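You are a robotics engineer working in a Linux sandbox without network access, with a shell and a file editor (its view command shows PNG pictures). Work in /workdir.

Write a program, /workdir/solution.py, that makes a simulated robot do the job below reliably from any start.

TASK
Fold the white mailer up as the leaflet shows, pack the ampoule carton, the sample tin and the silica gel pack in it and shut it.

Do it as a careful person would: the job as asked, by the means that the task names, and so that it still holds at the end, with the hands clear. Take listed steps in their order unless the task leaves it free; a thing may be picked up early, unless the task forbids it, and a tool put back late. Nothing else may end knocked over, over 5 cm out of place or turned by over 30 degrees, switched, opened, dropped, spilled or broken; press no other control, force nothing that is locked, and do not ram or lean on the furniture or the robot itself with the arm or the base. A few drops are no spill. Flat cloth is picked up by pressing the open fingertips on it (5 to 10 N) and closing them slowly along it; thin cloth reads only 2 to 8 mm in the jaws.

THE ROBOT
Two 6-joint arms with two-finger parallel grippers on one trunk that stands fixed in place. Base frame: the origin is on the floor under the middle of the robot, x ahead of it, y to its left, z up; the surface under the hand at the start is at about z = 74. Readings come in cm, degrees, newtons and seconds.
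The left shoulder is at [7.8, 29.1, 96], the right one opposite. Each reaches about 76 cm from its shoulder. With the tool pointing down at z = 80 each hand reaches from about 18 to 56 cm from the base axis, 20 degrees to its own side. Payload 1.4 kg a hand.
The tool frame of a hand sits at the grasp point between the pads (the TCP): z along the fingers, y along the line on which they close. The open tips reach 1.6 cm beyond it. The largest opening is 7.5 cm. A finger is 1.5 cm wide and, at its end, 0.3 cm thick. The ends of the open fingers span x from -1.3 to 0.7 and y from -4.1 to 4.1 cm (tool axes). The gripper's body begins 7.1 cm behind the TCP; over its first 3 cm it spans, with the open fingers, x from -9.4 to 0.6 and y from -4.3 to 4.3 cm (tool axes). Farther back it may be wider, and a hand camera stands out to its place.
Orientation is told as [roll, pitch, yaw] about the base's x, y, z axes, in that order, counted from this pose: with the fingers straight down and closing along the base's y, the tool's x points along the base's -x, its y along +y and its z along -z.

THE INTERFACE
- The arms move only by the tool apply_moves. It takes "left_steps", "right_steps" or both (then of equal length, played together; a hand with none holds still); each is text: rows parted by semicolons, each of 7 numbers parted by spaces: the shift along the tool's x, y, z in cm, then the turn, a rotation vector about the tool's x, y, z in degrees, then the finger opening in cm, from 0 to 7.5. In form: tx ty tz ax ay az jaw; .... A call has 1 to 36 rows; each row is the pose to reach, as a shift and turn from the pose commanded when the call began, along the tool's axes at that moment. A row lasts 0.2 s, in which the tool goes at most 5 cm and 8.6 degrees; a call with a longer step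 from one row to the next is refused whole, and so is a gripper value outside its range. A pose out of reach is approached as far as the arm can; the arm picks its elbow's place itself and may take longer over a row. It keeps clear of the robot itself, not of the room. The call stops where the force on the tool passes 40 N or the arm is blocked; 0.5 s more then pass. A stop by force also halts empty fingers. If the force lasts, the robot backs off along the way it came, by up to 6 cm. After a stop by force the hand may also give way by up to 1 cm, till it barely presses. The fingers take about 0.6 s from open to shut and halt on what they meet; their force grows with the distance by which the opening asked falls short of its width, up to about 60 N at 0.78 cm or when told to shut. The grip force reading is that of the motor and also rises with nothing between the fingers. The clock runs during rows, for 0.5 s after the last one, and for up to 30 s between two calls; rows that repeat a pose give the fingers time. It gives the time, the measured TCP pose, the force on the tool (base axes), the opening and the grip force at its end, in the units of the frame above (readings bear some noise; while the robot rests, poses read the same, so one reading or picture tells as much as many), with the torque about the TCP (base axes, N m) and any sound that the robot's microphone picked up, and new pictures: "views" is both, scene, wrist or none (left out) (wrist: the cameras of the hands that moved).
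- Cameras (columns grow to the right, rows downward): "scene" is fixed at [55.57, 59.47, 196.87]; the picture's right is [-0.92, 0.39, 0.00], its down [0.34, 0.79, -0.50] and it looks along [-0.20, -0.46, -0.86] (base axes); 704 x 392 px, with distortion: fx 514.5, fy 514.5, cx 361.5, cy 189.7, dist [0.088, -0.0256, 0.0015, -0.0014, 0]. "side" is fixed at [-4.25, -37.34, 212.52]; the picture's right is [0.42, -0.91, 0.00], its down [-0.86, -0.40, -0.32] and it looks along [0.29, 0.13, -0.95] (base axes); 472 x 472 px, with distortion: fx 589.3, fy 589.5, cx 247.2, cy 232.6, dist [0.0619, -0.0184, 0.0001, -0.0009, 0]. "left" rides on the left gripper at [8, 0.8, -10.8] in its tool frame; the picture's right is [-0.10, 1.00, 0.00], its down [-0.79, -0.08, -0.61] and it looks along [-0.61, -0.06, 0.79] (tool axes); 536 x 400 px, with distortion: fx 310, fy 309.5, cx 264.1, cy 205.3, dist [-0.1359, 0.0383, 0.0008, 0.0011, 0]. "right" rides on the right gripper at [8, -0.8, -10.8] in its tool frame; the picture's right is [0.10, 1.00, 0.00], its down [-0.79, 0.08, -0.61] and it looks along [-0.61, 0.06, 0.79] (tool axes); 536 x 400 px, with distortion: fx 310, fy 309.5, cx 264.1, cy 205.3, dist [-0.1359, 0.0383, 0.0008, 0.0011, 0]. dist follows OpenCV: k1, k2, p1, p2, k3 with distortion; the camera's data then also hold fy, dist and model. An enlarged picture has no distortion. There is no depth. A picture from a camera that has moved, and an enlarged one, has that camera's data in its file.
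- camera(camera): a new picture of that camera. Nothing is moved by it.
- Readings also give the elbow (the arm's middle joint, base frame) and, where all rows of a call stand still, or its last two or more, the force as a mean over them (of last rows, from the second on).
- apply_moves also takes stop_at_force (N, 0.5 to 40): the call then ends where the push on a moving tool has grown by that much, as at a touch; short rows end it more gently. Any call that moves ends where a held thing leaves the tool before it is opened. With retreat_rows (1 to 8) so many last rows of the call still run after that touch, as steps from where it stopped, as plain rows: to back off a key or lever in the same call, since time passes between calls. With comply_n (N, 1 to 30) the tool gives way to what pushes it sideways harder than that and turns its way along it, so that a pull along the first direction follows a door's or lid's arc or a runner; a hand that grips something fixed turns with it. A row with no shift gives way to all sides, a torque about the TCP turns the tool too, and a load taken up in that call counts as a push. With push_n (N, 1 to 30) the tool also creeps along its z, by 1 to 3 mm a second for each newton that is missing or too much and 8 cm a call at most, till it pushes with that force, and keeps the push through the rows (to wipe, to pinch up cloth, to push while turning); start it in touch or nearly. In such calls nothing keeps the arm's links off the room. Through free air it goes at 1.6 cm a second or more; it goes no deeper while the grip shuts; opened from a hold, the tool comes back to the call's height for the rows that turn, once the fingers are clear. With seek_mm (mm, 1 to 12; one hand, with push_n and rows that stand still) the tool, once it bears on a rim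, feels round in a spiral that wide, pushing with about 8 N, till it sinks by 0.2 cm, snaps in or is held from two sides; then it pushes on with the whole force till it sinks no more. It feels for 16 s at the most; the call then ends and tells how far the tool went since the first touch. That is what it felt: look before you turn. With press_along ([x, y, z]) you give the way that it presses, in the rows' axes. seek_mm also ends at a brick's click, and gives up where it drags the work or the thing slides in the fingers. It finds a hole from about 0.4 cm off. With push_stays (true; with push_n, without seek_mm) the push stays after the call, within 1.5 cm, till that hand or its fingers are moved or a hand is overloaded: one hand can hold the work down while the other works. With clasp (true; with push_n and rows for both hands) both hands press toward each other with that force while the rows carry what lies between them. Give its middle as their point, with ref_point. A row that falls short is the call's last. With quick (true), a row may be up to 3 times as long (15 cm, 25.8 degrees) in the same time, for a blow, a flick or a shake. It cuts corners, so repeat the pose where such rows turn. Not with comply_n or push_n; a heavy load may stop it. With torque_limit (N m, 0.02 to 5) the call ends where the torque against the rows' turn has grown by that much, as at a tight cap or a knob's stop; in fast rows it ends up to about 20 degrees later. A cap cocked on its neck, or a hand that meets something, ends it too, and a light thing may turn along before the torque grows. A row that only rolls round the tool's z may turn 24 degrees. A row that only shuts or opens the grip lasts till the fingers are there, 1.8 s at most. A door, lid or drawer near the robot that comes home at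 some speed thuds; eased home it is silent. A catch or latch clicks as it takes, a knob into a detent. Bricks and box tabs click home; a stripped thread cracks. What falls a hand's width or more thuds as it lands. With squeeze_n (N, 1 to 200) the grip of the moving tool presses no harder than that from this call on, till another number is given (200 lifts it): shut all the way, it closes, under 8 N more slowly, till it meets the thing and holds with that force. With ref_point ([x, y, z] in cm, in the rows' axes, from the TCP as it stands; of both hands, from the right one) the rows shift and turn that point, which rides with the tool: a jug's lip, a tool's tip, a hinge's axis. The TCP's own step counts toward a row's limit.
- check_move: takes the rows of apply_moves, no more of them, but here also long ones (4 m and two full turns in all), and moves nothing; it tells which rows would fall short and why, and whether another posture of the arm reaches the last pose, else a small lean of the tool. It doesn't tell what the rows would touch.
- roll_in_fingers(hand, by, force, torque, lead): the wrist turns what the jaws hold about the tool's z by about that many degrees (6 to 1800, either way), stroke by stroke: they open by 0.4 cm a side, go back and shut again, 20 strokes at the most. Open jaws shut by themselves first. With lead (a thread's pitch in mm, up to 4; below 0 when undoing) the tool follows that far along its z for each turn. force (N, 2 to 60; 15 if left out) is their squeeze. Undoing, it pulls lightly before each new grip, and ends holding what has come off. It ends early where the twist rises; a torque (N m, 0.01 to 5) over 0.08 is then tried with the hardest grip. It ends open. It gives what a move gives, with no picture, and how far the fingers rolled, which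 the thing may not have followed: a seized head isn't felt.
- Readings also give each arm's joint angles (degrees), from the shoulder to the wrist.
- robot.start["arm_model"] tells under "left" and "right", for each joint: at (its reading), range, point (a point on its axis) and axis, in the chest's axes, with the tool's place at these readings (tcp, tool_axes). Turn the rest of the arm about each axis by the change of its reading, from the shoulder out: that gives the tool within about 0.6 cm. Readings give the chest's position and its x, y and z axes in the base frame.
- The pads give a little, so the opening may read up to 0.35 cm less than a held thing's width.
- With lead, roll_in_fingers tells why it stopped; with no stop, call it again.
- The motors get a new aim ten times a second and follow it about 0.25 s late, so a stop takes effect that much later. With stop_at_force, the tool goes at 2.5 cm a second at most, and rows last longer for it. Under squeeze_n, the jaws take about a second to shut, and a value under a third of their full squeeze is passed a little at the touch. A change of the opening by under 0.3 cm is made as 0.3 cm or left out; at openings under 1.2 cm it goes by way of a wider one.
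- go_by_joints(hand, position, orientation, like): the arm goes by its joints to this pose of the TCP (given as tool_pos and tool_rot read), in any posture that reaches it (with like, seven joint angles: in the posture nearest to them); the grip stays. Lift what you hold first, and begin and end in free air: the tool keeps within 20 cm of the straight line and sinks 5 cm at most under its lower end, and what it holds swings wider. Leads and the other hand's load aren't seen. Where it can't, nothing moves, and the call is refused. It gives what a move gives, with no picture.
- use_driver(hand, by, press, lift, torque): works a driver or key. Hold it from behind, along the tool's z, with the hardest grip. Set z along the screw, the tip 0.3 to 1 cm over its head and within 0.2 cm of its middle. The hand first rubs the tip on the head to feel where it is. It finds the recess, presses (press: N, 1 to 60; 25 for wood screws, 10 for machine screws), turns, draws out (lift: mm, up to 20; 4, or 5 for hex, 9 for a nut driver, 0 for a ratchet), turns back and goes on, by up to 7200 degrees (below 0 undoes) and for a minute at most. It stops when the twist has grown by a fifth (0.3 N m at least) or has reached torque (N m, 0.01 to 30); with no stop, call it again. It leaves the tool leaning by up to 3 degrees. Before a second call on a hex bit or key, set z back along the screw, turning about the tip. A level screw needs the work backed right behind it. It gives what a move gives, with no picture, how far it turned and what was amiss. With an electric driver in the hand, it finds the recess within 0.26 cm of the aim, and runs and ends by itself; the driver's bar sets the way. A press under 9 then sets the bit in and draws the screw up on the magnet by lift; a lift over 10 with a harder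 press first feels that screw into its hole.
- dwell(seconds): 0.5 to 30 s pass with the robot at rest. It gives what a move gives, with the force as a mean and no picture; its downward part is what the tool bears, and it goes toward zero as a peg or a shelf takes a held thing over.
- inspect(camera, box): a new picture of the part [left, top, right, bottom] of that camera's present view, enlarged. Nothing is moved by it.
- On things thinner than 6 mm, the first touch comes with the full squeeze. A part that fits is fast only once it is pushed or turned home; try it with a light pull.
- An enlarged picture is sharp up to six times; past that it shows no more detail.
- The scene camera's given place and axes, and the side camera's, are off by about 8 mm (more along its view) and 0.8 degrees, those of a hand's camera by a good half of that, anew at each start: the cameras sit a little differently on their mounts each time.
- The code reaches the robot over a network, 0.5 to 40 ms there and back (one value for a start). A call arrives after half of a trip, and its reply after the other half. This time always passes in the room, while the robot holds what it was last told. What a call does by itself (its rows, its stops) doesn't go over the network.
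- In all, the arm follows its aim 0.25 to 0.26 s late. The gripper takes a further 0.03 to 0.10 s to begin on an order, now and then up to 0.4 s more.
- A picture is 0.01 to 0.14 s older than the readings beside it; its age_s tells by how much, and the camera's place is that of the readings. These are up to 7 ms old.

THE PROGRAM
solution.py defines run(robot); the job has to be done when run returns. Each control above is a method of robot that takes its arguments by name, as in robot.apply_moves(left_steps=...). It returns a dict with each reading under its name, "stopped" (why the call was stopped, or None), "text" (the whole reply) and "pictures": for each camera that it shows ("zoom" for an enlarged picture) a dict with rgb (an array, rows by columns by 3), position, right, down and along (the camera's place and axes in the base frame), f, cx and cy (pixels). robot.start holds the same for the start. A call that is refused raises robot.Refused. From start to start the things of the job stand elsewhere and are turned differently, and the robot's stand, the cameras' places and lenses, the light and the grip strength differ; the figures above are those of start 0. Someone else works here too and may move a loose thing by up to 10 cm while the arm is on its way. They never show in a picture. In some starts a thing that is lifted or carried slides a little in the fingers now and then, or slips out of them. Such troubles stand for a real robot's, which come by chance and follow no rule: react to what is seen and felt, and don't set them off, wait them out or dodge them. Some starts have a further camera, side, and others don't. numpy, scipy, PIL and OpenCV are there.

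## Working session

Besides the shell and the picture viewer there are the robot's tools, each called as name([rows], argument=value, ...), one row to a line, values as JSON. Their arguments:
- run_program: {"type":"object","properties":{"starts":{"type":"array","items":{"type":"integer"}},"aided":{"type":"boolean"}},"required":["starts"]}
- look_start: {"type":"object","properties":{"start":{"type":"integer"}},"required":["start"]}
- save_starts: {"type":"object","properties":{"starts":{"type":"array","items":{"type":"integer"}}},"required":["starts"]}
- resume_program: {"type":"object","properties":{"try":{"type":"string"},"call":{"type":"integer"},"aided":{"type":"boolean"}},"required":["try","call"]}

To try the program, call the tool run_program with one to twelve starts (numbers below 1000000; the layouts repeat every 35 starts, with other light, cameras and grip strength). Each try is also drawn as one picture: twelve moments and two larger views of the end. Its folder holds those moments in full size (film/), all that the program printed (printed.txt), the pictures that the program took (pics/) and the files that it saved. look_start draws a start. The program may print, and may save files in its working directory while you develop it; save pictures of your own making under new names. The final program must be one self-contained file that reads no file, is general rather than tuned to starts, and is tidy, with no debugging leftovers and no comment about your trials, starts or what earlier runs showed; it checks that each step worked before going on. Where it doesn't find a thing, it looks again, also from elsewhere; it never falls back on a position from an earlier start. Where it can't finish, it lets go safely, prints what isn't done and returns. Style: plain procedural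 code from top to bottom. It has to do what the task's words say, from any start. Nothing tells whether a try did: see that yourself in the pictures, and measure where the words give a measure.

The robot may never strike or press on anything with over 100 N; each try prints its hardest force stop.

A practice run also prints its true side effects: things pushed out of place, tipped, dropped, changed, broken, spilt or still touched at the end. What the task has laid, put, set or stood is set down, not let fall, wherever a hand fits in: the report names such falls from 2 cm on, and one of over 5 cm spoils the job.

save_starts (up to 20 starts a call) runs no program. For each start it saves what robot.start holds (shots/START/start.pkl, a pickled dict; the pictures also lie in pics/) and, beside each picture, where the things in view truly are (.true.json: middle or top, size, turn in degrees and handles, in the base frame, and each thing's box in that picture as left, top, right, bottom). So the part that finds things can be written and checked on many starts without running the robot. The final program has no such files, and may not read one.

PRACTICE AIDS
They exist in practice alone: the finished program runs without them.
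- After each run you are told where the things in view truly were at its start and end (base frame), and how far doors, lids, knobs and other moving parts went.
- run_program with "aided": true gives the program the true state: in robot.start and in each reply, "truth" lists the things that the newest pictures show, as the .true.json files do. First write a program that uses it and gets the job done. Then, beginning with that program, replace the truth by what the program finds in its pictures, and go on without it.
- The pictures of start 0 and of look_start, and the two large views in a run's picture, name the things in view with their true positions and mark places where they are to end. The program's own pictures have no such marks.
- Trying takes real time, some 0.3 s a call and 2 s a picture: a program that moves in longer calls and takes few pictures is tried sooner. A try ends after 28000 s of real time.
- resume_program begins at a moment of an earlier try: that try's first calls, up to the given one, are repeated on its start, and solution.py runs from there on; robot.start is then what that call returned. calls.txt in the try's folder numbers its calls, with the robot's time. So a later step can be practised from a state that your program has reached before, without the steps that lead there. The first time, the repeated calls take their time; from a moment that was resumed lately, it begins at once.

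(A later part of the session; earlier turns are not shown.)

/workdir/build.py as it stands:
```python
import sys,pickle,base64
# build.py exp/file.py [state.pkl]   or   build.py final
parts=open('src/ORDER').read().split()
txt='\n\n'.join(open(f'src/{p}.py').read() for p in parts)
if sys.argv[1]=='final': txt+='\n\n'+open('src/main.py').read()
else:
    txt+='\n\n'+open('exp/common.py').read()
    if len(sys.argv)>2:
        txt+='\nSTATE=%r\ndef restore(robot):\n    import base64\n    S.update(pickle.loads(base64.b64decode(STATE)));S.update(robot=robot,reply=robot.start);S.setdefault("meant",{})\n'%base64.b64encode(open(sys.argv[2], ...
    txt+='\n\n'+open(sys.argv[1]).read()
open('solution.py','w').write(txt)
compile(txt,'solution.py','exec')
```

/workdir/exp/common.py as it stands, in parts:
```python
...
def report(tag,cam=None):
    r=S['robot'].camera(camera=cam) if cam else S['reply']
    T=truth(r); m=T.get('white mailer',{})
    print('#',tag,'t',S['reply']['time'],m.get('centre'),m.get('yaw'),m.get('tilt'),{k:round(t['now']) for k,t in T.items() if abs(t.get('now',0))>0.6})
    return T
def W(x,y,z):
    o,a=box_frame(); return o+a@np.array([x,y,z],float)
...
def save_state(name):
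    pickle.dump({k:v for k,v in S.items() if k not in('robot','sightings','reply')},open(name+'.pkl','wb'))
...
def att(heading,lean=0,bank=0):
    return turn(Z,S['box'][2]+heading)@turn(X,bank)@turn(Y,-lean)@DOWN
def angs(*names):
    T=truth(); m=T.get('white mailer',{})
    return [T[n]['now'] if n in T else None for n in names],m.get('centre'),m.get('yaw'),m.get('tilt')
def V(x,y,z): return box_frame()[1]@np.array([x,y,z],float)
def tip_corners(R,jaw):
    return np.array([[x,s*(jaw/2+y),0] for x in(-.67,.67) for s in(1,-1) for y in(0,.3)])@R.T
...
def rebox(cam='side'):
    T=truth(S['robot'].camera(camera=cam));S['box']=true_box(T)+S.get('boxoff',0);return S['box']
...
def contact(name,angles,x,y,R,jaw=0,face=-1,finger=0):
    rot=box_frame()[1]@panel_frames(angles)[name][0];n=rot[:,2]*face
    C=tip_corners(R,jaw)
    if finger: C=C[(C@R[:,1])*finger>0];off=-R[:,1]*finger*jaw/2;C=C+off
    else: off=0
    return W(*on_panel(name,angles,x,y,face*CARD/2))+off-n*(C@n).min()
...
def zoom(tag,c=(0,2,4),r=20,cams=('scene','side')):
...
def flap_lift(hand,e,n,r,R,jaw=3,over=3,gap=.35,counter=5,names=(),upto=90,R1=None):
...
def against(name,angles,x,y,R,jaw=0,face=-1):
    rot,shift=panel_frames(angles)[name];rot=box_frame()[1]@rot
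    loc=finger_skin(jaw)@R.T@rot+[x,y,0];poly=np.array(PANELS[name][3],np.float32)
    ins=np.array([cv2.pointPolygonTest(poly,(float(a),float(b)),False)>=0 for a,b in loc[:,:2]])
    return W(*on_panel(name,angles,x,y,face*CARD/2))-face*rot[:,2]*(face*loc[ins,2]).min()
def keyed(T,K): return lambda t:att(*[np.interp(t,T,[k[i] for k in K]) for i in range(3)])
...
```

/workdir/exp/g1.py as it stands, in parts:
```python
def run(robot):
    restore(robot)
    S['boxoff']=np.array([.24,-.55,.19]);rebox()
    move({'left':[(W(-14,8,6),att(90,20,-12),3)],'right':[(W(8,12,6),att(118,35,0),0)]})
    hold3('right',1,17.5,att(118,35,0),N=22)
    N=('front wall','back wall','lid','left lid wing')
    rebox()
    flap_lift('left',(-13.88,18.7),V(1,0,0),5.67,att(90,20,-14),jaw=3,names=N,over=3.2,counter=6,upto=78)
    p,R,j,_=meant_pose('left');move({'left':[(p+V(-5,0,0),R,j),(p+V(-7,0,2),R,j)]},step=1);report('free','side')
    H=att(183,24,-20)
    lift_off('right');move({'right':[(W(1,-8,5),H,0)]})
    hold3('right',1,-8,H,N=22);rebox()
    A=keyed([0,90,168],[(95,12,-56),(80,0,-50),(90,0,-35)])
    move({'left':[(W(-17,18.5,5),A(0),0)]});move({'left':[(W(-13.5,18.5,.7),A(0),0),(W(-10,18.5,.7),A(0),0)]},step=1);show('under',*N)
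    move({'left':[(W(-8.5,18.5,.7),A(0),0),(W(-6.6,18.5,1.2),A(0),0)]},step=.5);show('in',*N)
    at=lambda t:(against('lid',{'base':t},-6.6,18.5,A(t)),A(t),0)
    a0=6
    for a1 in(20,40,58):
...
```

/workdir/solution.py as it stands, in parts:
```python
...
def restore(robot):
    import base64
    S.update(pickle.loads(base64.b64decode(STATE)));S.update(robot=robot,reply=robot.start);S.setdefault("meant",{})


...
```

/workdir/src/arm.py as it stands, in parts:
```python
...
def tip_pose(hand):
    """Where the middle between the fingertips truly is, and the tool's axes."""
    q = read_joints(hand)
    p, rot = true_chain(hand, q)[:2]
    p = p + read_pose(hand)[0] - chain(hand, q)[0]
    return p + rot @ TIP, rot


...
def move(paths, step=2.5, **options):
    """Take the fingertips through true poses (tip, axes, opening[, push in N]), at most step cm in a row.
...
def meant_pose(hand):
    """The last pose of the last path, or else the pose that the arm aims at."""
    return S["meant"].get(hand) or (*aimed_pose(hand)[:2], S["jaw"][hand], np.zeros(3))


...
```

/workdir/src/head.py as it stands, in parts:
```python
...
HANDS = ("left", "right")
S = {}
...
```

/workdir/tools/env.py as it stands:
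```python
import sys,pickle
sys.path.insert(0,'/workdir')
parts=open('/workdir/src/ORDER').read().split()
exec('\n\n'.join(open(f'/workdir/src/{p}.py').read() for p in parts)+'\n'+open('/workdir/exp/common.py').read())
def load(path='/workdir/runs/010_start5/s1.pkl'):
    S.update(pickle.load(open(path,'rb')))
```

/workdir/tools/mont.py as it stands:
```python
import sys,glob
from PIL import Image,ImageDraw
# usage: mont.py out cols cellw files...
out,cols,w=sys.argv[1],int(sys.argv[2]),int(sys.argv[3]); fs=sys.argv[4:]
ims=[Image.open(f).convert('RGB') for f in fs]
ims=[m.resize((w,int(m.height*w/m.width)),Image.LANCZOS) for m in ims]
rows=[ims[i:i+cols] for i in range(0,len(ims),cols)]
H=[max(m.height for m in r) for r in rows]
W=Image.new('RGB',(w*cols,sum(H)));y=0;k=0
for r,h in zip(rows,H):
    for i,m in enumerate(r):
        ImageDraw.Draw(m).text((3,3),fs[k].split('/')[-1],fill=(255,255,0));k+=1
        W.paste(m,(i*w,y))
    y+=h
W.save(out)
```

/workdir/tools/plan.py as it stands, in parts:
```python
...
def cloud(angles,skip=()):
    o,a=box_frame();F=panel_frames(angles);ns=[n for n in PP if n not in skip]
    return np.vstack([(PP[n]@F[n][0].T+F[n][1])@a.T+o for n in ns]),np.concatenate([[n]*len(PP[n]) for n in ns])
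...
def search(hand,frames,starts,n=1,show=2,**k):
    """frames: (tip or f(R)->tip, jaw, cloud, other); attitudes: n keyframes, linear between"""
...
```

resume_program(try="runs/024_start5", call=56, aided=true)

```text
start 5: the program ran to its end; ended at 176 s after 65 calls; force stops 0; side effects: sp box right side is still touched; picture: runs/038_start5/film.png
truly, at the start (base frame, cm): white mailer middle [35.9, -1.4, 74.1], turned -77.0 degrees; ampoule carton middle [27.2, 26.9, 74.8], turned 8.0 degrees; white mailer inside top [36.3, -1.3, 74.3], turned -77.0 degrees; sample tin middle [35.2, 38.1, 74.8], turned -43.0 degrees; silica gel pack middle [27.6, -31.3, 74.8], turned 17.0 degrees; white mailer left inner wall middle [31.5, 17.9, 74.1], turned to 0.0 degrees (shut 90.0, open 0.0); white mailer left wall top middle [32.3, 14.4, 74.1], turned to 0.0 degrees (shut 90.0, open 0.0); white mailer front wall middle [27.0, -3.4, 74.1], turned to 0.0 degrees (shut 90.0, open 0.0); white mailer left back ear middle [42.1, 12.0, 74.1], turned to 0.0 degrees (shut 90.0, open 0.0); white mailer right front ear middle [29.7, -14.7, 74.1], turned to -0.0 degrees (shut 90.0, open 0.0); white mailer left outer wall middle [33.1, 10.9, 74.1], turned to -0.0 degrees (shut 90.0, open 0.0); white mailer left front ear middle [24.5, 8.0, 74.1], turned to -0.0 degrees (shut 90.0, open 0.0); white mailer right outer wall middle [38.7, -13.6, 74.1], turned to -0.0 degrees (shut 90.0, open 0.0); white mailer left lid wing middle [51.3, 13.0, 74.1], turned to 0.0 degrees (shut 90.0, open 0.0); white mailer right wall top middle [39.5, -17.1, 74.1], turned to 0.0 degrees (shut 90.0, open 0.0); white mailer back wall middle [44.8, 0.7, 74.1], turned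 to -0.0 degrees (shut 90.0, open 0.0)
truly, at the end (base frame, cm): white mailer middle [39.1, -0.2, 76.7], turned -89.0 degrees; ampoule carton middle [27.2, 26.9, 74.8], turned 8.0 degrees; white mailer inside top [39.5, -0.2, 76.8], turned -89.0 degrees; sample tin middle [35.2, 38.1, 74.8], turned -43.0 degrees; silica gel pack middle [27.6, -31.3, 74.8], turned 17.0 degrees; white mailer right wall top middle [39.5, -16.3, 78.1], turned to 0.8 degrees (shut 90.0, open 0.0); white mailer right outer wall middle [39.4, -12.8, 77.8], turned to -0.6 degrees (shut 90.0, open 0.0); white mailer right inner wall middle [39.5, -19.8, 78.4], turned to -0.0 degrees (shut 90.0, open 0.0); white mailer right back ear middle [48.4, -11.7, 77.0], turned to 0.1 degrees (shut 90.0, open 0.0); white mailer right front ear middle [30.4, -11.9, 78.6], turned to 0.1 degrees (shut 90.0, open 0.0); white mailer left back ear middle [47.9, 11.5, 74.9], turned to 0.1 degrees (shut 90.0, open 0.0); white mailer back wall middle [48.3, -0.1, 75.9], turned to 1.2 degrees (shut 90.0, open 0.0); white mailer left lid wing middle [57.1, 10.6, 74.8], turned to 9.7 degrees (shut 90.0, open 0.0); white mailer left outer wall middle [38.9, 12.3, 75.6], turned to 0.1 degrees (shut 90.0, open 0.0); white mailer lid middle [57.2, 0.1, 75.4], turned to 1.1 degrees (shut 90.0, open 0.0); white mailer left wall top middle [38.8, 15.9, 75.2], turned to 0.0 degrees (shut 90.0, open 0.0)
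truly, parts that move: white mailer left inner wall turns from 90 (shut) to 0 (open) degrees: 0 at the start, 0 to 0 on the way, -0 at the end; white mailer left wall top turns from 90 (shut) to 0 (open) degrees: 0 at the start, 0 to 0.1 on the way, 0 at the end; white mailer front wall turns from 90 (shut) to 0 (open) degrees: 0 at the start, 0 to 0 on the way, 0 at the end; white mailer left back ear turns from 90 (shut) to 0 (open) degrees: 0 at the start, 0 to 0.1 on the way, 0.1 at the end; white mailer right front ear turns from 90 (shut) to 0 (open) degrees: -0 at the start, -0 to 0.1 on the way, 0.1 at the end; white mailer left outer wall turns from 90 (shut) to 0 (open) degrees: -0 at the start, -0 to 0.1 on the way, 0.1 at the end; white mailer left front ear turns from 90 (shut) to 0 (open) degrees: -0 at the start, -0 to 0.1 on the way, 0.1 at the end; white mailer right outer wall turns from 90 (shut) to 0 (open) degrees: -0 at the start, -0.6 to 0.1 on the way, -0.6 at the end
one, -0.0, 0.0, 12.2], [38.6, 0.1, 74.2], -86.0, 0)
   78 5.78 4.85 [-1.9, 1.0, -0.4] [-3.9, -2.9, 22.4] ([None, -0.0, 0.0, 12.2], [38.6, 0.1, 74.2], -86.0, 0)
# free t 103.0 [38.6, 0.1, 74.2] -86.0 0 {'left lid wing': 12}
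hold [ 1.07 -8.06  0.42] [-3.6, -1.8, 14.6] [ 1.3  -8.26  0.2 ] [-5.9, -4.4, 26.3] push [ -4.02  -3.18 -11.2 ]
   under l [-10.1  18.4   1. ] [-1. -3.  2.] r [ 1.5 -8.1  0.2] [ 0. -2. 19.] [0.0, -0.1, 0.1, 8.2] [39.0, -0.3, 74.2] -89.0 0
   in l [-6.6 18.3  1.1] [-1. -0.  0.] r [ 1.4 -8.1  0.2] [ 1. -3. 22.] [0.0, -0.1, 0.1, 9.6] [39.0, -0.3, 74.2] -89.0 0
   20 l [-6.6 17.9  5.7] [-1. -1. -1.] r [ 1.4 -8.1  0.2] [ 2. -3. 20.] [0.0, -0.1, 0.1, 9.6] [39.0, -0.3, 74.2] -89.0 0
   40 l [-6.6 14.5 13.6] [ 0. -0. -1.] r [ 1.4 -8.1  0.2] [ 2. -3. 20.] [0.0, -0.1, 0.1, 9.6] [39.0, -0.3, 74.2] -89.0 0
   58 l [-6.7  8.9 19.7] [-1. -2.  0.] r [ 1.4 -8.1  0.2] [ 1. -2. 20.] [0.0, -0.1, None, 9.6] [39.0, -0.3, 74.2] -89.0 0
# down t 129.6 [39.0, -0.3, 74.2] -89.0 0 {'left lid wing': 5}
hold [ 0.95 -1.6   0.39] [-6.2, -2.4, 13.2] [ 1.05 -1.97  0.12] [-3.7, -3.4, 20.1] push [-7.92 -4.02 -9.  ]
   in l [-6.6 18.4  1.2] [-1. -0.  0.] r [ 0.8 -2.3  0.1] [ 2. -4. 19.] [0.0, 0.0, -0.0, 9.7] [39.1, -0.2, 74.1] -89.0 0
   45 l [-6.6 16.6  7.1] [ 0.  4. -0.] r [ 0.8 -2.3  0.1] [ 3. -4. 21.] [0.0, 0.0, -0.0, 9.7] [39.1, -0.2, 74.1] -89.0 0
   104 l [-6.6  3.6 12.5] [ 1.  4. -1.] r [ 0.8 -2.3  0.1] [ 3. -3. 19.] [0.0, 0.0, None, None] [39.1, -0.2, 74.1] -89.0 0
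# down t 150.0 [39.1, -0.2, 74.1] -89.0 0 {'left lid wing': 10}
hold [15.09  1.87  0.27] [0.6, 1.2, 6.7] [15.13  1.78 -0.03] [1.1, -0.8, 19.1] push [ -0.12  -0.06 -22.  ]
time 161.0
   70 l [-6.7 11.6 11.2] [-0.  3. -0.] r [15.1  1.7 -0. ] [ 1. -0. 19.] [None, 0.0, -0.0, 9.7] [39.1, -0.2, 74.2] -89.0 0
   95 l [-6.6  5.5 12.7] [-0.  3.  0.] r [15.1  1.7 -0. ] [ 1.  0. 19.] [None, 0.0, None, 9.7] [39.1, -0.2, 74.2] -89.0 0
   120 l [-6.6  0.2 11.5] [-0.  3. -1.] r [15.1  1.7 -0. ] [ 1.  1. 18.] [0.0, None, None, None] [39.1, -0.2, 74.2] -89.0 0
   140 l [-6.5 -3.5  8.7] [ 2.  1. -1.] r [15.1  1.7 -0. ] [ 0.  0. 18.] [0.0, None, None, None] [39.1, -0.2, 74.2] -89.0 0
   155 l [-6.6 -5.4  6. ] [-0. -1.  1.] r [15.1  1.7 -0. ] [ 1. -0. 19.] [0.0, None, None, None] [39.1, -0.2, 74.2] -89.0 0
   168 l [-6.6 -6.3  3.3] [ 0. -0.  1.] r [15.1  1.7 -0. ] [ 1.  1. 18.] [0.0, None, None, None] [39.1, -0.2, 74.2] -89.0 0
# free t 173.8 [39.1, -0.2, 74.2] -89.0 0 {'right wall top': 1, 'left lid wing': 10}
time 176.0
```

```bash
cd /workdir; head -5 runs/038_start5/printed.txt
```

```text
hold [ 1.05 17.47  0.52] [-3.2, -2.2, 14.2] [ 1.32 17.1   0.01] [-4.2, -2.9, 24.9] push [ -4.8   -3.12 -14.5 ]
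down -0.32 0.01 [-2.9, 1.3, 3.3]
# at edge t 94.3 [38.6, 0.1, 74.2] -86.0 0 {}
   0 0.78 -0.17 [-4.8, 8.3, 4.8] [-3.0, -6.6, 22.2] ([None, -0.0, 0.0, -0.0], [38.6, 0.1, 74.2], -86.0, 0)
   45 3.29 3.88 [-1.7, 0.3, 0.1] [-2.6, -4.0, 23.0] ([None, -0.0, 0.0, 12.2], [38.6, 0.1, 74.2], -86.0, 0)
```

```bash
cd /workdir
cat >> exp/common.py <<'E'
def lift2(hand,e,n,r,R,jaw=3,over=3.4,counter=6,names=(),upto=80,first=34,gap=.35):
    other=HANDS[hand=='left'];hp,hR,hj,hF=meant_pose(other)
    C=tip_corners(R,jaw);low=C[C[:,2]<C[:,2].min()+.3];p=W(*e,0)-Z*C[:,2].min()-n*(low@n).max()
    def at(a,o,dz=0):
        a=np.radians(a);return (p+(r-r*np.cos(a)+o)*n+(r*np.sin(a)+dz)*Z,R,jaw)
    held=lambda c:(hp,hR,hj,hF-c*n)
    def show(tag):
        d=tip_pose(hand)[0]-p;print('  ',tag,'%.2f %.2f'%(n@d,d[2]),S['reply'][hand+'_contact_force'],S['reply'][other+'_contact_force'],*angs(*names))
    move({hand:[at(0,-gap,3),at(0,-gap,.8)]})
    move({hand:[at(0,-gap,-.25)]},step=.3);show('down');p=p+(tip_pose(hand)[0]-p)[2]*Z
    move({hand:[at(0,-gap,-.05),at(0,over,.02*over)],other:[held(0),held(counter)]},step=.4)
    move({hand:[at(0,over,.02*over+.9)]},step=.12)
    move({hand:[at(a,over,.1) for a in np.linspace(15,first,4)]},step=.35);show('first')
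    move({hand:[at(first,-2.2),at(0,-1,1)],other:[held(0)]},step=1.2)
    move({hand:[at(0,-1,.1)]},step=.3);report('set','side')
    move({hand:[at(0,2,.15),at(15,2.2,-.2),at(30,2,-.6),at(45,1.4,-1)],other:[held(3)]},step=.5);show(45)
    move({hand:[at(a,.9,-1.3) for a in np.linspace(55,upto,3)],other:[held(0)]},step=.7);show(upto)
    return p
E
python3 - <<'E'
s=open('/workdir/exp/g1.py').read()
s=s.replace("flap_lift('left',(-13.88,18.7),V(1,0,0),5.67,att(90,20,-14),jaw=3,names=N,over=3.2,counter=6,upto=78)","lift2('left',(-13.88,19.2),V(1,0,0),5.67,att(90,20,-14),names=N,upto=70)")
s=s.replace("report('free','side')\n    H=att(183,24,-20)","T=report('free','side')\n    if T['left lid wing']['now']<25:return\n    H=att(183,24,-20)")
open('/workdir/exp/g1.py','w').write(s)
E
python3 build.py exp/g1.py runs/024_start5/s1.pkl
```

```text
(no output)
```

resume_program(try="runs/024_start5", call=56, aided=true)

```text
start 5: the program ran to its end; ended at 183 s after 68 calls; force stops 0; side effects: sp box right side is still touched; sp box lid is still touched; picture: runs/039_start5/film.png
truly, at the start (base frame, cm): white mailer middle [35.9, -1.4, 74.1], turned -77.0 degrees; ampoule carton middle [27.2, 26.9, 74.8], turned 8.0 degrees; white mailer inside top [36.3, -1.3, 74.3], turned -77.0 degrees; sample tin middle [35.2, 38.1, 74.8], turned -43.0 degrees; silica gel pack middle [27.6, -31.3, 74.8], turned 17.0 degrees; white mailer left inner wall middle [31.5, 17.9, 74.1], turned to 0.0 degrees (shut 90.0, open 0.0); white mailer left wall top middle [32.3, 14.4, 74.1], turned to 0.0 degrees (shut 90.0, open 0.0); white mailer front wall middle [27.0, -3.4, 74.1], turned to 0.0 degrees (shut 90.0, open 0.0); white mailer left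 back ear middle [42.1, 12.0, 74.1], turned to 0.0 degrees (shut 90.0, open 0.0); white mailer right front ear middle [29.7, -14.7, 74.1], turned to -0.0 degrees (shut 90.0, open 0.0); white mailer left outer wall middle [33.1, 10.9, 74.1], turned to -0.0 degrees (shut 90.0, open 0.0); white mailer left front ear middle [24.5, 8.0, 74.1], turned to -0.0 degrees (shut 90.0, open 0.0); white mailer right outer wall middle [38.7, -13.6, 74.1], turned to -0.0 degrees (shut 90.0, open 0.0); white mailer left lid wing middle [51.3, 13.0, 74.1], turned to 0.0 degrees (shut 90.0, open 0.0); white mailer right wall top middle [39.5, -17.1, 74.1], turned to 0.0 degrees (shut 90.0, open 0.0); white mailer back wall middle [44.8, 0.7, 74.1], turned to -0.0 degrees (shut 90.0, open 0.0)
truly, at the end (base frame, cm): white mailer middle [39.4, -1.2, 76.8], turned -95.0 degrees; ampoule carton middle [27.2, 26.9, 74.8], turned 8.0 degrees; white mailer inside top [39.8, -1.2, 76.9], turned -95.0 degrees; sample tin middle [35.2, 38.1, 74.8], turned -43.0 degrees; silica gel pack middle [27.6, -31.3, 74.8], turned 17.0 degrees; white mailer right wall top middle [38.0, -17.3, 78.4], turned to 0.8 degrees (shut 90.0, open 0.0); white mailer right outer wall middle [38.3, -13.7, 78.0], turned to 0.3 degrees (shut 90.0, open 0.0); white mailer left lid wing middle [48.6, 9.4, 86.5], turned to 27.0 degrees (shut 90.0, open 0.0); white mailer right inner wall middle [37.7, -20.7, 78.8], turned to -0.0 degrees (shut 90.0, open 0.0); white mailer right back ear middle [45.6, -13.2, 79.8], turned to -1.0 degrees (shut 90.0, open 0.0); white mailer lid middle [48.8, -1.0, 87.4], turned to 18.8 degrees (shut 90.0, open 0.0); white mailer tuck flap middle [49.8, -0.2, 95.9], turned to -0.0 degrees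 (shut 90.0, open 0.0); white mailer left back ear middle [47.6, 9.9, 77.5], turned to -1.0 degrees (shut 90.0, open 0.0); white mailer back wall middle [46.6, -1.6, 78.8], turned to 73.8 degrees (shut 90.0, open 0.0); white mailer right front ear middle [29.9, -11.7, 80.3], turned to 0.8 degrees (shut 90.0, open 0.0); white mailer right lid wing middle [47.8, -11.5, 88.5], turned to 0.2 degrees (shut 90.0, open 0.0)
truly, parts that move: white mailer left inner wall turns from 90 (shut) to 0 (open) degrees: 0 at the start, 0 to 0 on the way, -0 at the end; white mailer left wall top turns from 90 (shut) to 0 (open) degrees: 0 at the start, 0 to 0.1 on the way, 0 at the end; white mailer front wall turns from 90 (shut) to 0 (open) degrees: 0 at the start, 0 to 50.8 on the way, 17.2 at the end; white mailer left back ear turns from 90 (shut) to 0 (open) degrees: 0 at the start, -1 to 0.1 on the way, -1 at the end; white mailer right front ear turns from 90 (shut) to 0 (open) degrees: -0 at the start, -0 to 0.8 on the way, 0.8 at the end; white mailer left outer wall turns from 90 (shut) to 0 (open) degrees: -0 at the start, -0 to 1.5 on the way, 0 at the end; white mailer left front ear turns from 90 (shut) to 0 (open) degrees: -0 at the start, -0.1 to -0 on the way, -0.1 at the end; white mailer right outer wall turns from 90 (shut) to 0 (open) degrees: -0 at the start, -0.1 to 2.1 on the way, 0.3 at the end
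}
hold [ 1.   -7.97  0.43] [-3.1, -2.9, 13.2] [ 1.15 -8.2   0.27] [-2.5, -1.9, 20.3] push [ -3.48  -2.94 -10.9 ]
   under l [-10.2  18.5   0.8] [-1. -1.  1.] r [ 1.3 -8.4  0.3] [ 2. -3. 19.] [0.0, -0.0, 0.0, 40.1] [38.8, 0.2, 74.2] -86.0 0
   in l [-7.  18.6  0.7] [-3.  1. -2.] r [ 1.3 -8.2  0.2] [ 0. -2. 16.] [1.2, 0.7, 0.0, 52.5] [39.1, -0.3, 74.3] -89.0 1
   20 l [-6.9 17.8  5.3] [-2.  2. -3.] r [ 1.4 -8.2  0.2] [ 0. -2. 17.] [10.9, 3.8, 0.1, 53.1] [39.1, -0.4, 75.3] -90.0 11
   40 l [-7.1 14.7 13.2] [-1.  4. -2.] r [ 1.4 -8.1  0.3] [ 2. -2. 17.] [29.4, 6.5, 1.5, 51.2] [38.5, -0.5, 77.1] -91.0 30
   58 l [-7.1  9.2 19.1] [-1.  0. -3.] r [ 1.5 -8.1  0.3] [ 1. -1. 16.] [50.6, 6.7, 2.4, 41.7] [37.2, -0.6, 78.8] -91.0 51
# down t 136.0 [39.3, -0.7, 75.3] -92.0 11 {'front wall': 11, 'left lid wing': 28, 'right outer wall': 2, 'left outer wall': 2}
hold [ 0.95 -1.61  0.4 ] [-3.1, -1.0, 9.5] [ 1.21 -1.84  0.12] [-4.4, -0.7, 19.5] push [ -4.68  -2.52 -14.7 ]
   in l [-7.3 18.8  0.6] [-3.  2. -1.] r [ 0.8 -2.3  0.1] [ 2. -1. 18.] [17.0, 2.3, 0.2, 53.5] [39.7, -0.8, 74.1] -94.0 0
   45 l [-7.3 17.1  6.6] [-3. -1. -2.] r [ 0.9 -2.2  0.1] [ 1. -2. 17.] [17.1, 28.1, 5.8, 52.4] [39.8, -0.9, 74.1] -96.0 0
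   104 l [-7.3  4.  11.9] [-4.  6. -0.] r [ 0.9 -2.2  0.1] [ 2.  0. 17.] [17.1, 105.5, 6.2, 29.2] [39.9, -1.0, 74.1] -96.0 0
# down t 156.8 [39.9, -1.0, 74.1] -96.0 0 {'left lid wing': 29, 'front wall': 17, 'lid': 1, 'back wall': 50}
hold [15.05  1.93  0.28] [0.7, -1.2, 5.9] [15.17  1.87 -0.02] [0.5, -1.4, 19.0] push [  0.    -2.04 -21.  ]
time 167.8
   70 l [-6.6 11.8 11.5] [-1. -3.  0.] r [14.3  2.7 -0. ] [ 0.  0. 18.] [None, 67.4, 1.6, 28.2] [39.7, -1.2, 74.5] -96.0 2
   95 l [-6.6  5.9 12.7] [ 0.  4. -0.] r [14.3  2.7 -0. ] [ 1. -0. 19.] [None, 93.2, 3.2, 28.1] [39.6, -1.2, 74.2] -96.0 0
   120 l [-6.5  0.5 11.5] [ 1.  4. -0.] r [14.3  2.7 -0. ] [-0.  0. 17.] [None, 117.8, 4.5, 28.1] [39.6, -1.2, 74.2] -96.0 0
   140 l [-6.4 -3.1  8.8] [-0.  4.  1.] r [14.3  2.7 -0. ] [ 0. -0. 17.] [None, None, 8.2, 28.1] [39.6, -1.2, 74.1] -96.0 0
   155 l [-6.3 -4.6  6.4] [-1.  4.  1.] r [14.3  2.7 -0. ] [ 1.  0. 18.] [17.2, None, 25.7, 28.1] [39.6, -1.1, 74.1] -96.0 0
   168 l [-6.1 -5.5  3.8] [-1.  3.  5.] r [14.3  2.7 -0. ] [ 0.  1. 17.] [17.2, None, 43.7, 27.2] [39.6, -1.1, 74.1] -96.0 0
# free t 181.1 [39.6, -1.1, 74.2] -96.0 0 {'right wall top': 1, 'left lid wing': 27, 'right back ear': -1, 'lid': 19, 'left back ear': -1, 'right front ear': 1, 'back wall': 77}
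time 183.3
```

```bash
cd /workdir; head -14 runs/039_start5/printed.txt
```

```text
hold [ 1.04 17.47  0.53] [-3.9, -2.3, 13.6] [ 1.33 17.   -0.06] [-2.4, -2.4, 25.3] push [ -4.98  -2.52 -15.3 ]
   down -0.32 0.02 [-2.0, 1.2, 3.5] [-3.5, -2.8, 23.2] [None, -0.0, 0.0, 0.1] [38.6, 0.1, 74.2] -86.0 0
   first 1.43 2.50 [0.4, 8.0, 0.6] [-2.9, -7.0, 23.6] [None, -0.0, 0.0, 26.6] [38.6, 0.1, 74.2] -86.0 0
# set t 102.1 [38.6, 0.1, 74.2] -86.0 0 {'left lid wing': 8}
   45 1.42 2.42 [0.9, 5.1, -0.5] [-2.7, -5.4, 24.2] [None, -0.0, 0.0, 30.4] [38.6, 0.1, 74.2] -86.0 0
   70 3.43 3.91 [-1.0, 2.5, 1.9] [-2.1, -2.1, 23.1] [None, -0.0, 0.0, 60.9] [38.6, 0.1, 74.2] -86.0 0
# free t 109.4 [38.6, 0.1, 74.2] -86.0 0 {'left lid wing': 28}
hold [ 1.   -7.97  0.43] [-3.1, -2.9, 13.2] [ 1.15 -8.2   0.27] [-2.5, -1.9, 20.3] push [ -3.48  -2.94 -10.9 ]
   under l [-10.2  18.5   0.8] [-1. -1.  1.] r [ 1.3 -8.4  0.3] [ 2. -3. 19.] [0.0, -0.0, 0.0, 40.1] [38.8, 0.2, 74.2] -86.0 0
   in l [-7.  18.6  0.7] [-3.  1. -2.] r [ 1.3 -8.2  0.2] [ 0. -2. 16.] [1.2, 0.7, 0.0, 52.5] [39.1, -0.3, 74.3] -89.0 1
   20 l [-6.9 17.8  5.3] [-2.  2. -3.] r [ 1.4 -8.2  0.2] [ 0. -2. 17.] [10.9, 3.8, 0.1, 53.1] [39.1, -0.4, 75.3] -90.0 11
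   40 l [-7.1 14.7 13.2] [-1.  4. -2.] r [ 1.4 -8.1  0.3] [ 2. -2. 17.] [29.4, 6.5, 1.5, 51.2] [38.5, -0.5, 77.1] -91.0 30
   58 l [-7.1  9.2 19.1] [-1.  0. -3.] r [ 1.5 -8.1  0.3] [ 1. -1. 16.] [50.6, 6.7, 2.4, 41.7] [37.2, -0.6, 78.8] -91.0 51
# down t 136.0 [39.3, -0.7, 75.3] -92.0 11 {'front wall': 11, 'left lid wing': 28, 'right outer wall': 2, 'left outer wall': 2}
```

```bash
cd /workdir; ls runs/039_start5/film; python3 tools/mont.py tmp/m.png 2 700 runs/039_start5/film/*end*.png 2>&1 | tail -1; tail -12 runs/039_start5/calls.txt
```

```text
00_81s.png
01_87s.png
02_99s.png
03_106s.png
04_111s.png
05_118s.png
06_132s.png
07_139s.png
08_147s.png
09_157s.png
10_176s.png
11_183s.png
FileNotFoundError: [Errno 2] No such file or directory: 'runs/039_start5/film/*end*.png'
113 167.8 s camera
114 170.3 s apply_moves
115 172.1 s apply_moves
116 173.8 s apply_moves
117 175.6 s apply_moves
118 176.8 s apply_moves
119 178.0 s apply_moves
120 178.0 s inspect
121 178.0 s inspect
122 181.1 s apply_moves
123 181.2 s camera
124 183.3 s apply_moves
```

View /workdir/runs/039_start5/film/11_183s.png

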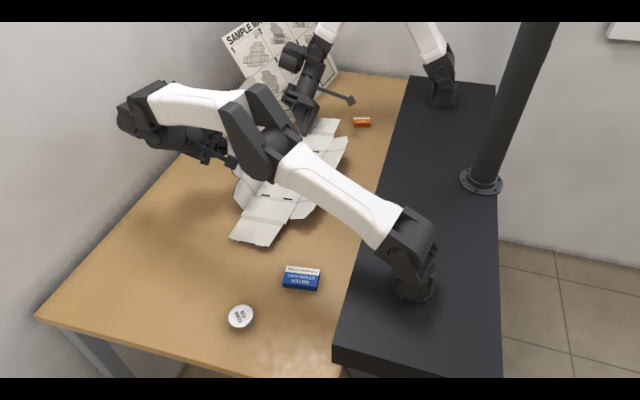

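```bash
cd /workdir
cat > tmp/p2.py <<'E'
exec(open('/workdir/tools/plan.py').read())
S['box']=np.array([40,0,-90.])
ang=lambda t,**k:{'back':77,'lid':2,'wing L':28,'front':t,**k}
print('L holder for front')
for x,y in((-4,1.2),):
    fr=[(W(x,y,.3),0,cloud(ang(t),('base',)),None) for t in(17,90,120,152)]
    search('left',fr,[(0,35,0),(30,30,-20)],show=2)
H=(W(-4,1.2,.3),att(0,30,0),0)
print('R front')
fr=[((lambda R,t=t:against('front',ang(t),4,-11.2,R)),0,cloud(ang(t),('front',)),H) for t in(17,45,85,118,150)]
search('right',fr,[[(180,20,-35),(180,25,-20),(180,25,0)]],n=3,show=1)
ang=lambda **k:{'back':77,'lid':2,'wing L':28,'front':77,**k}
print('R front ear')
fr=[((lambda R,t=t:against('front ear R',ang(**{'front ear R':t}),13.3,-8,R)),0,cloud(ang(**{'front ear R':t})),H) for t in(0,40,75,115,150)]
search('right',fr,[[(180,10,-20),(180,20,-20),(180,20,0)],[(130,10,0),(130,10,10),(150,20,10)]],n=3,show=2)
print('R back ear')
fr=[((lambda R,t=t:against('back ear R',ang(**{'back ear R':t}),13.3,8.5,R)),0,cloud(ang(**{'back ear R':t})),H) for t in(0,40,75,115,150)]
search('right',fr,[[(110,0,55),(130,20,40),(180,30,-10)],[(170,45,30),(170,45,10),(190,35,-20)]],n=3,show=2)
E
time python3 tmp/p2.py
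```

```text
L holder for front
0.75 [[3.0, 2.0, 0.0]] 0.1(body:lid) 0.1(body:lid) 0.1(body:lid) -0.6(g-1:front)
2.17 [[32.0, 25.0, -8.0]] -1.6(body:lid) -1.6(body:lid) -1.6(body:lid) -1.9(g-1:front)
R front
-0.46 [[176.0, 10.0, -18.0], [174.0, 26.0, -18.0], [171.0, 42.0, -3.0]] 0.9(shelf) 3.0(free) 1.8(other) 0.8(other) 1.3(cam:inner R)
R front ear
1.79 [[181.0, 17.0, -31.0], [184.0, 25.0, -16.0], [183.0, 25.0, -3.0]] -0.4(g-1:front ear R) -1.4(g-1:front ear R) -1.4(g-1:front ear R) -1.1(f1:front ear R) -0.8(f1:front ear R)
1.86 [[132.0, 13.0, 3.0], [133.0, 12.0, 13.0], [150.0, 20.0, 11.0]] -1.4(g-1:front ear R) -1.5(g1:front ear R) -1.0(f1:front ear R) -0.3(body:lid) -1.0(other)
R back ear
0.65 [[105.0, 11.0, 65.0], [114.0, 46.0, 30.0], [180.0, 41.0, -28.0]] 0.5(f1:back ear R) 0.7(body:wing R) 0.5(table) -0.1(f1:back ear R) 0.4(cam:inner R)
0.95 [[139.0, 41.0, 41.0], [153.0, 54.0, 2.0], [174.0, 37.0, -19.0]] -0.3(f1:back ear R) -0.2(body:wing R) -0.4(table) 0.1(f-1:back ear R) 0.3(body:wing R)
real	0m31.246s
user	0m30.985s
sys	0m0.221s
```

```bash
cd /workdir; cat > tmp/p2.py <<'E'
exec(open('/workdir/tools/plan.py').read())
import sys
S['box']=np.array([40,0,-90.])
ang=lambda **k:{'back':77,'lid':2,'wing L':28,'front':77,**k}
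if sys.argv[1]=='a':
  print('R front ear')
  fr=[((lambda R,t=t:contact('front ear R',ang(**{'front ear R':t}),13.4,-8,R)),0,cloud(ang(**{'front ear R':t})),None) for t in(0,40,75,115,150)]
  search('right',fr,[[(180,25,-35),(170,42,-10),(170,35,20)],[(20,-10,30),(90,20,30),(150,20,30)],[(160,30,-30),(130,30,15),(140,20,30)]],n=3,show=3,slope=.12)
else:
  print('R back ear')
  fr=[((lambda R,t=t:contact('back ear R',ang(**{'back ear R':t}),13.4,8.2,R)),0,cloud(ang(**{'back ear R':t})),None) for t in(0,40,75,115,150)]
  search('right',fr,[[(110,0,55),(130,35,30),(180,30,-30)],[(140,10,50),(150,45,10),(190,25,-30)],[(120,10,55),(90,25,45),(60,45,10)]],n=3,show=3,slope=.12)
E
python3 tmp/p2.py a > tmp/a.txt & python3 tmp/p2.py b; wait; cat tmp/a.txt
```

```text
R back ear
0.09 [[114.0, 14.0, 59.0], [87.0, 30.0, 47.0], [67.0, 32.0, 19.0]] 1.0(f1:back ear R) 2.1(f1:back ear R) 1.6(body:wing R) 1.1(cam:front ear R) 0.2(body:lid)
0.54 [[97.0, 17.0, 60.0], [116.0, 45.0, 28.0], [189.0, 39.0, -29.0]] 0.7(f1:back ear R) 0.9(body:wing R) 0.7(table) 0.0(f1:back ear R) 0.5(cam:inner R)
0.67 [[131.0, 37.0, 47.0], [136.0, 49.0, 14.0], [195.0, 34.0, -35.0]] 0.3(f1:back ear R) 0.0(body:wing R) 0.2(f1:back ear R) 0.1(f-1:back ear R) 0.8(cam:inner R)
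R front ear
0.16 [[20.0, -6.0, 37.0], [89.0, 29.0, 35.0], [131.0, 28.0, 26.0]] 0.4(ik) 1.1(f1:front ear R) 1.5(f1:front ear R) 1.2(g1:front ear R) 0.4(g1:front ear R)
0.68 [[180.0, 31.0, -36.0], [180.0, 48.0, -18.0], [165.0, 38.0, 23.0]] -0.0(ik) -0.1(f-1:front ear R) 0.1(f-1:front ear R) 0.1(f1:front ear R) 0.6(cam:inner R)
1.55 [[168.0, 34.0, -29.0], [140.0, 36.0, 22.0], [130.0, 24.0, 21.0]] -0.1(g-1:front ear R) -1.3(f-1:front ear R) -0.5(f1:front ear R) -0.0(body:wing R) -0.1(g1:front ear R)
```

```bash
cd /workdir; cat >> exp/common.py <<'E'
def mirror(s,a): return a if s>0 else (180-a[0],a[1],-a[2])
def hold4(hand,x,y,R,N=20,jaw=0,z=.28,up=4):
    p=W(x,y,z)-Z*tip_corners(R,jaw)[:,2].min()*(jaw>0)
    move({hand:[(p+up*Z,R,jaw),(p+1.2*Z,R,jaw)]},step=2)
    move({hand:[(p,R,jaw),(p,R,jaw,-5*Z)]},step=.3)
    push=-5*Z
    for want in(.65*N,N):
        miss=want*Z-S['reply'][hand+'_contact_force'];miss[:2]*=.6;push=push-miss
        move({hand:[(p,R,jaw,push)]},step=.3)
def unhold(hand,up=4):
    p,R,j,_=meant_pose(hand);move({hand:[(p,R,j),(p-.8*R[:,2],R,j),(p-.8*R[:,2]+up*Z,R,j)]},step=1.5)
E
cat > exp/g2.py <<'E'
def run(robot):
    restore(robot)
    S['boxoff']=np.array([.24,-.55,.19]);rebox()
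    move({'left':[(W(-14,8,6),att(90,20,-12),3)],'right':[(W(8,12,6),att(118,35,0),0)]})
    hold4('right',1,17.5,att(118,35,0),N=22)
    N=('front wall','back wall','lid','left lid wing')
    rebox()
    lift2('left',(-13.88,19.2),V(1,0,0),5.67,att(90,20,-14),names=N,upto=80)
    p,R,j,_=meant_pose('left');move({'left':[(p+V(-5,0,0),R,j),(p+V(-7,0,2),R,j)]},step=1);T=report('free','side')
    if T['left lid wing']['now']<25:return
    unhold('right');hold4('right',0,-8.3,att(90,22,0),jaw=7);rebox()
    A=keyed([0,90,150],[(95,12,-56),(80,0,-50),(90,0,-38)])
    move({'left':[(W(-17,18.5,5),A(0),0)]});move({'left':[(W(-14,18.5,.7),A(0),0),(W(-11,18.5,.7),A(0),0)]},step=1);show('under',*N)
    def at(c,t): return (against('lid',{c:t},-6.6,18.5,A(t))+V(np.interp(t,[0,20,50],[-2.6,-1.3,0]),0,0),A(t),0)
    move({'left':[at('base',t) for t in (2,6,12,20)]},step=.7);show(20,*N)
    move({'left':[at('base',t) for t in np.linspace(28,60,5)]},step=1.5);show(60,*N)
    move({'left':[at('base',t) for t in (50,40,30,20,10,2)]+[(W(-12,18.5,.8),A(0),0)]},step=2);report('down','side')
    unhold('right',5);hold4('right',1,-2,att(90,36,0),jaw=7,up=5);rebox()
    move({'left':[at('back',t) for t in (2,6,12,20,30,45)]},step=.8);show(45,*N)
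    move({'left':[at('back',t) for t in np.linspace(55,102,6)]},step=1.5);show(102,*N)
    move({'left':[at('back',t) for t in np.linspace(95,38,6)]},step=2);report('down','side')
    unhold('right');hold4('right',13.8,2,att(80,8,45),N=13,up=5);rebox()
    move({'left':[at('back',t) for t in np.linspace(45,130,10)]},step=1.5);show(130,*N)
    move({'left':[at('back',t) for t in np.linspace(138,154,3)]},step=1);show(154,*N)
    move({'left':[at('back',t) for t in np.linspace(145,66,9)]},step=2)
    p,R,j,_=meant_pose('left');move({'left':[(p+V(-12,0,0),R,j),(W(-20,0,12),att(45,20,-10),0)]})
    unhold('right');report('free','side');rebox();save_state('s2');print('time',S['reply']['time'])
    ang=lambda **k:{'back':77,'front':77,**k}
    move({'right':[(W(12,-12,7),att(170,15,-20),0)]})
    hold4('left',-4,1.3,att(0,22,0),up=9);rebox()
    N=('front wall','right front ear','right back ear','back wall')
    A=keyed([17,85,150],[(176,10,-25),(174,26,-18),(171,38,-3)])
    at=lambda t,o=0,x=5.5:(against('front',{'front':t},x,-11.6,A(t))+V(0,o,0),A(t),0)
    move({'right':[(W(5.5,-14,3),A(0),0),(W(5.5,-13.2,.5),A(0),0)]},step=1)
    move({'right':[(W(5.5,-11.5,.5),A(0),0),(W(5.5,-10,.6),A(0),0),at(30,1.8),at(45,1.5)]},step=.4);show(45,*N)
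    move({'right':[at(t,1.3) for t in(60,75,90,105)]},step=.6);show(105,*N)
    move({'right':[at(t,.7) for t in(120,135,150)]},step=.6);show(150,*N)
    p,R,j,_=meant_pose('right')
    for f in(10,25):
        move({'right':[(p-.2*Z,R,j,-f*Z)]},step=.3);report(f,'side');show(f,*N)
    zoom('a',(0,-3,3),12)
    move({'right':[at(t) for t in(140,120,100,80,65)]},step=1.2);report('free','side')
    save_state('s3');print('time',S['reply']['time'])
E
python3 build.py exp/g2.py runs/024_start5/s1.pkl
```

```text
(no output)
```

resume_program(try="runs/024_start5", call=56, aided=true)

```text
start 5: the program crashed; ended at 161 s after 47 calls; force stops 2, the hardest at 43 N; side effects: none; picture: runs/040_start5/film.png
truly, at the start (base frame, cm): white mailer middle [35.9, -1.4, 74.1], turned -77.0 degrees; ampoule carton middle [27.2, 26.9, 74.8], turned 8.0 degrees; white mailer inside top [36.3, -1.3, 74.3], turned -77.0 degrees; sample tin middle [35.2, 38.1, 74.8], turned -43.0 degrees; silica gel pack middle [27.6, -31.3, 74.8], turned 17.0 degrees; white mailer left inner wall middle [31.5, 17.9, 74.1], turned to 0.0 degrees (shut 90.0, open 0.0); white mailer left wall top middle [32.3, 14.4, 74.1], turned to 0.0 degrees (shut 90.0, open 0.0); white mailer front wall middle [27.0, -3.4, 74.1], turned to 0.0 degrees (shut 90.0, open 0.0); white mailer left back ear middle [42.1, 12.0, 74.1], turned to 0.0 degrees (shut 90.0, open 0.0); white mailer right front ear middle [29.7, -14.7, 74.1], turned to -0.0 degrees (shut 90.0, open 0.0); white mailer left outer wall middle [33.1, 10.9, 74.1], turned to -0.0 degrees (shut 90.0, open 0.0); white mailer left front ear middle [24.5, 8.0, 74.1], turned to -0.0 degrees (shut 90.0, open 0.0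); white mailer right outer wall middle [38.7, -13.6, 74.1], turned to -0.0 degrees (shut 90.0, open 0.0); white mailer left lid wing middle [51.3, 13.0, 74.1], turned to 0.0 degrees (shut 90.0, open 0.0); white mailer right wall top middle [39.5, -17.1, 74.1], turned to 0.0 degrees (shut 90.0, open 0.0); white mailer back wall middle [44.8, 0.7, 74.1], turned to -0.0 degrees (shut 90.0, open 0.0)
truly, at the end (base frame, cm): white mailer middle [39.9, -2.7, 74.2], turned -103.0 degrees; ampoule carton middle [27.2, 26.9, 74.8], turned 8.0 degrees; white mailer inside top [40.3, -2.8, 74.3], turned -103.0 degrees; sample tin middle [35.2, 38.1, 74.8], turned -43.0 degrees; silica gel pack middle [27.6, -31.3, 74.8], turned 17.0 degrees; white mailer right back ear middle [46.1, -16.0, 74.2], turned to -0.0 degrees (shut 90.0, open 0.0); white mailer left lid wing middle [59.9, 3.2, 75.6], turned to 35.8 degrees (shut 90.0, open 0.0); white mailer right wall top middle [36.3, -18.5, 74.2], turned to 0.1 degrees (shut 90.0, open 0.0); white mailer right outer wall middle [37.1, -15.0, 74.2], turned to 0.0 degrees (shut 90.0, open 0.0); white mailer right inner wall middle [35.5, -21.9, 74.2], turned to 0.1 degrees (shut 90.0, open 0.0); white mailer left back ear middle [51.3, 6.6, 74.2], turned to 0.2 degrees (shut 90.0, open 0.0); white mailer lid middle [57.6, -6.7, 74.2], turned to 0.1 degrees (shut 90.0, open 0.0); white mailer right lid wing middle [55.3, -17.1, 74.3], turned to 2.9 degrees (shut 90.0, open 0.0); white mailer back wall middle [48.8, -4.7, 74.2], turned to 0.3 degrees (shut 90.0, open 0.0); white mailer right front ear middle [28.5, -12.0, 74.3], turned to 1.1 degrees (shut 90.0, open 0.0); white mailer left outer wall middle [42.7, 9.6, 74.2],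 turned to 0.2 degrees (shut 90.0, open 0.0)
truly, parts that move: white mailer left inner wall turns from 90 (shut) to 0 (open) degrees: 0 at the start, -0.3 to 0 on the way, -0.1 at the end; white mailer left wall top turns from 90 (shut) to 0 (open) degrees: 0 at the start, -0.3 to 0.1 on the way, -0.1 at the end; white mailer front wall turns from 90 (shut) to 0 (open) degrees: 0 at the start, 0 to 1 on the way, 1 at the end; white mailer left back ear turns from 90 (shut) to 0 (open) degrees: 0 at the start, -0.2 to 0.2 on the way, 0.2 at the end; white mailer right front ear turns from 90 (shut) to 0 (open) degrees: -0 at the start, -0 to 1.3 on the way, 1.1 at the end; white mailer left outer wall turns from 90 (shut) to 0 (open) degrees: -0 at the start, -0.1 to 0.3 on the way, 0.2 at the end; white mailer left front ear turns from 90 (shut) to 0 (open) degrees: -0 at the start, -0 to 0.3 on the way, 0.3 at the end; white mailer right outer wall turns from 90 (shut) to 0 (open) degrees: -0 at the start, -0.6 to 1 on the way, 0 at the end
 22.4] [None, -0.0, 0.0, 25.3] [38.5, 0.0, 74.2] -86.0 0
# set t 101.3 [38.5, 0.0, 74.2] -86.0 0 {'left lid wing': 7}
   45 1.39 2.43 [1.3, 4.6, -0.7] [-3.6, -4.8, 22.8] [None, -0.0, 0.0, 30.5] [38.5, 0.0, 74.2] -86.0 0
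   80 4.66 4.20 [-2.5, 2.6, 0.3] [-3.2, -1.5, 22.0] [None, -0.0, 0.0, 75.0] [38.5, 0.0, 74.2] -86.0 0
# free t 108.6 [38.5, 0.0, 74.2] -86.0 0 {'left lid wing': 35}
!! None ["right hand out of reach, approached as far as the arm can: row 4 (row 4: the arm would meet the robot's body; short by 0.4 cm and 0.0 degrees)"]
!! stopped in row 6 (right hand): the force on the tool passed its limit at 43 N (the readings are from after the stop) (hand on the robot's body); the commanded pose is now the measured one []
   under l [-11.   18.5   0.7] [-1. -2.  1.] r [-0.4 -9.8  1.2] [ 2.  4. 36.] [0.0, -0.0, 0.0, 35.4] [38.6, 0.1, 74.2] -86.0 0
   20 l [-7.9 18.   5.5] [ 0.  1. -2.] r [-0.4 -9.8  1.2] [ 3.  4. 37.] [0.0, -0.0, 0.0, 37.9] [38.7, -1.1, 76.0] -90.0 6
   60 l [-6.5  8.4 19.9] [ 0.  4. -0.] r [-0.3 -9.8  1.2] [ 2.  4. 37.] [0.2, -2.9, None, 34.9] [39.9, -2.2, 74.6] -95.0 2
# down t 136.2 [39.9, -2.2, 74.2] -95.0 0 {'left lid wing': 35, 'right front ear': 1}
!! None ["right hand out of reach, approached as far as the arm can: row 4 (row 4: the arm would meet the robot's body; short by 0.4 cm and 0.0 degrees)"]
!! stopped in row 11 (left hand): the force on the tool passed its limit at 40 N (the readings are from after the stop); the commanded pose is now the measured one []
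   45 l [-11.5  18.3   0.4] [-1.  0.  1.] r [ 0.3 -1.2  1. ] [ 1. -0.  2.] [0.2, -0.0, 0.2, 34.8] [40.0, -2.2, 74.1] -95.0 0
   102 l [-6.5  3.9 12.1] [-0.  3.  0.] r [ 0.4 -1.2  1. ] [-0. -1.  1.] [1.0, 0.2, None, None] [39.9, -2.7, 74.2] -103.0 0
# down t 152.7 [39.9, -2.7, 74.1] -103.0 0 {'left lid wing': 36, 'front wall': 1, 'right front ear': 1}
Traceback (most recent call last):
  File "solution.py", line 802, in run
    move({'left':[at('back',t) for t in np.linspace(45,130,10)]},step=1.5);show(130,*N)
    ~~~~^^^^^^^^^^^^^^^^^^^^^^^^^^^^^^^^^^^^^^^^^^^^^^^^^^^^^^^^^^^^^^^^^^
  File "solution.py", line 266, in move
    raise Trouble("the %s hand cannot reach %s" % (hand, np.round(p1, 1)))
<run_path>.Trouble: the left hand cannot reach [57.7 -0.3 81.4]
```

```bash
cd /workdir; head -12 runs/040_start5/printed.txt
```

```text
   down -0.33 -0.00 [-3.8, 0.8, 4.6] [-3.1, -3.2, 21.7] [None, -0.0, 0.0, 0.1] [38.5, 0.0, 74.2] -86.0 0
   first 1.34 2.39 [0.0, 9.0, 0.6] [-3.5, -7.6, 22.4] [None, -0.0, 0.0, 25.3] [38.5, 0.0, 74.2] -86.0 0
# set t 101.3 [38.5, 0.0, 74.2] -86.0 0 {'left lid wing': 7}
   45 1.39 2.43 [1.3, 4.6, -0.7] [-3.6, -4.8, 22.8] [None, -0.0, 0.0, 30.5] [38.5, 0.0, 74.2] -86.0 0
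   80 4.66 4.20 [-2.5, 2.6, 0.3] [-3.2, -1.5, 22.0] [None, -0.0, 0.0, 75.0] [38.5, 0.0, 74.2] -86.0 0
# free t 108.6 [38.5, 0.0, 74.2] -86.0 0 {'left lid wing': 35}
!! None ["right hand out of reach, approached as far as the arm can: row 4 (row 4: the arm would meet the robot's body; short by 0.4 cm and 0.0 degrees)"]
!! stopped in row 6 (right hand): the force on the tool passed its limit at 43 N (the readings are from after the stop) (hand on the robot's body); the commanded pose is now the measured one []
   under l [-11.   18.5   0.7] [-1. -2.  1.] r [-0.4 -9.8  1.2] [ 2.  4. 36.] [0.0, -0.0, 0.0, 35.4] [38.6, 0.1, 74.2] -86.0 0
   20 l [-7.9 18.   5.5] [ 0.  1. -2.] r [-0.4 -9.8  1.2] [ 3.  4. 37.] [0.0, -0.0, 0.0, 37.9] [38.7, -1.1, 76.0] -90.0 6
   60 l [-6.5  8.4 19.9] [ 0.  4. -0.] r [-0.3 -9.8  1.2] [ 2.  4. 37.] [0.2, -2.9, None, 34.9] [39.9, -2.2, 74.6] -95.0 2
# down t 136.2 [39.9, -2.2, 74.2] -95.0 0 {'left lid wing': 35, 'right front ear': 1}
```

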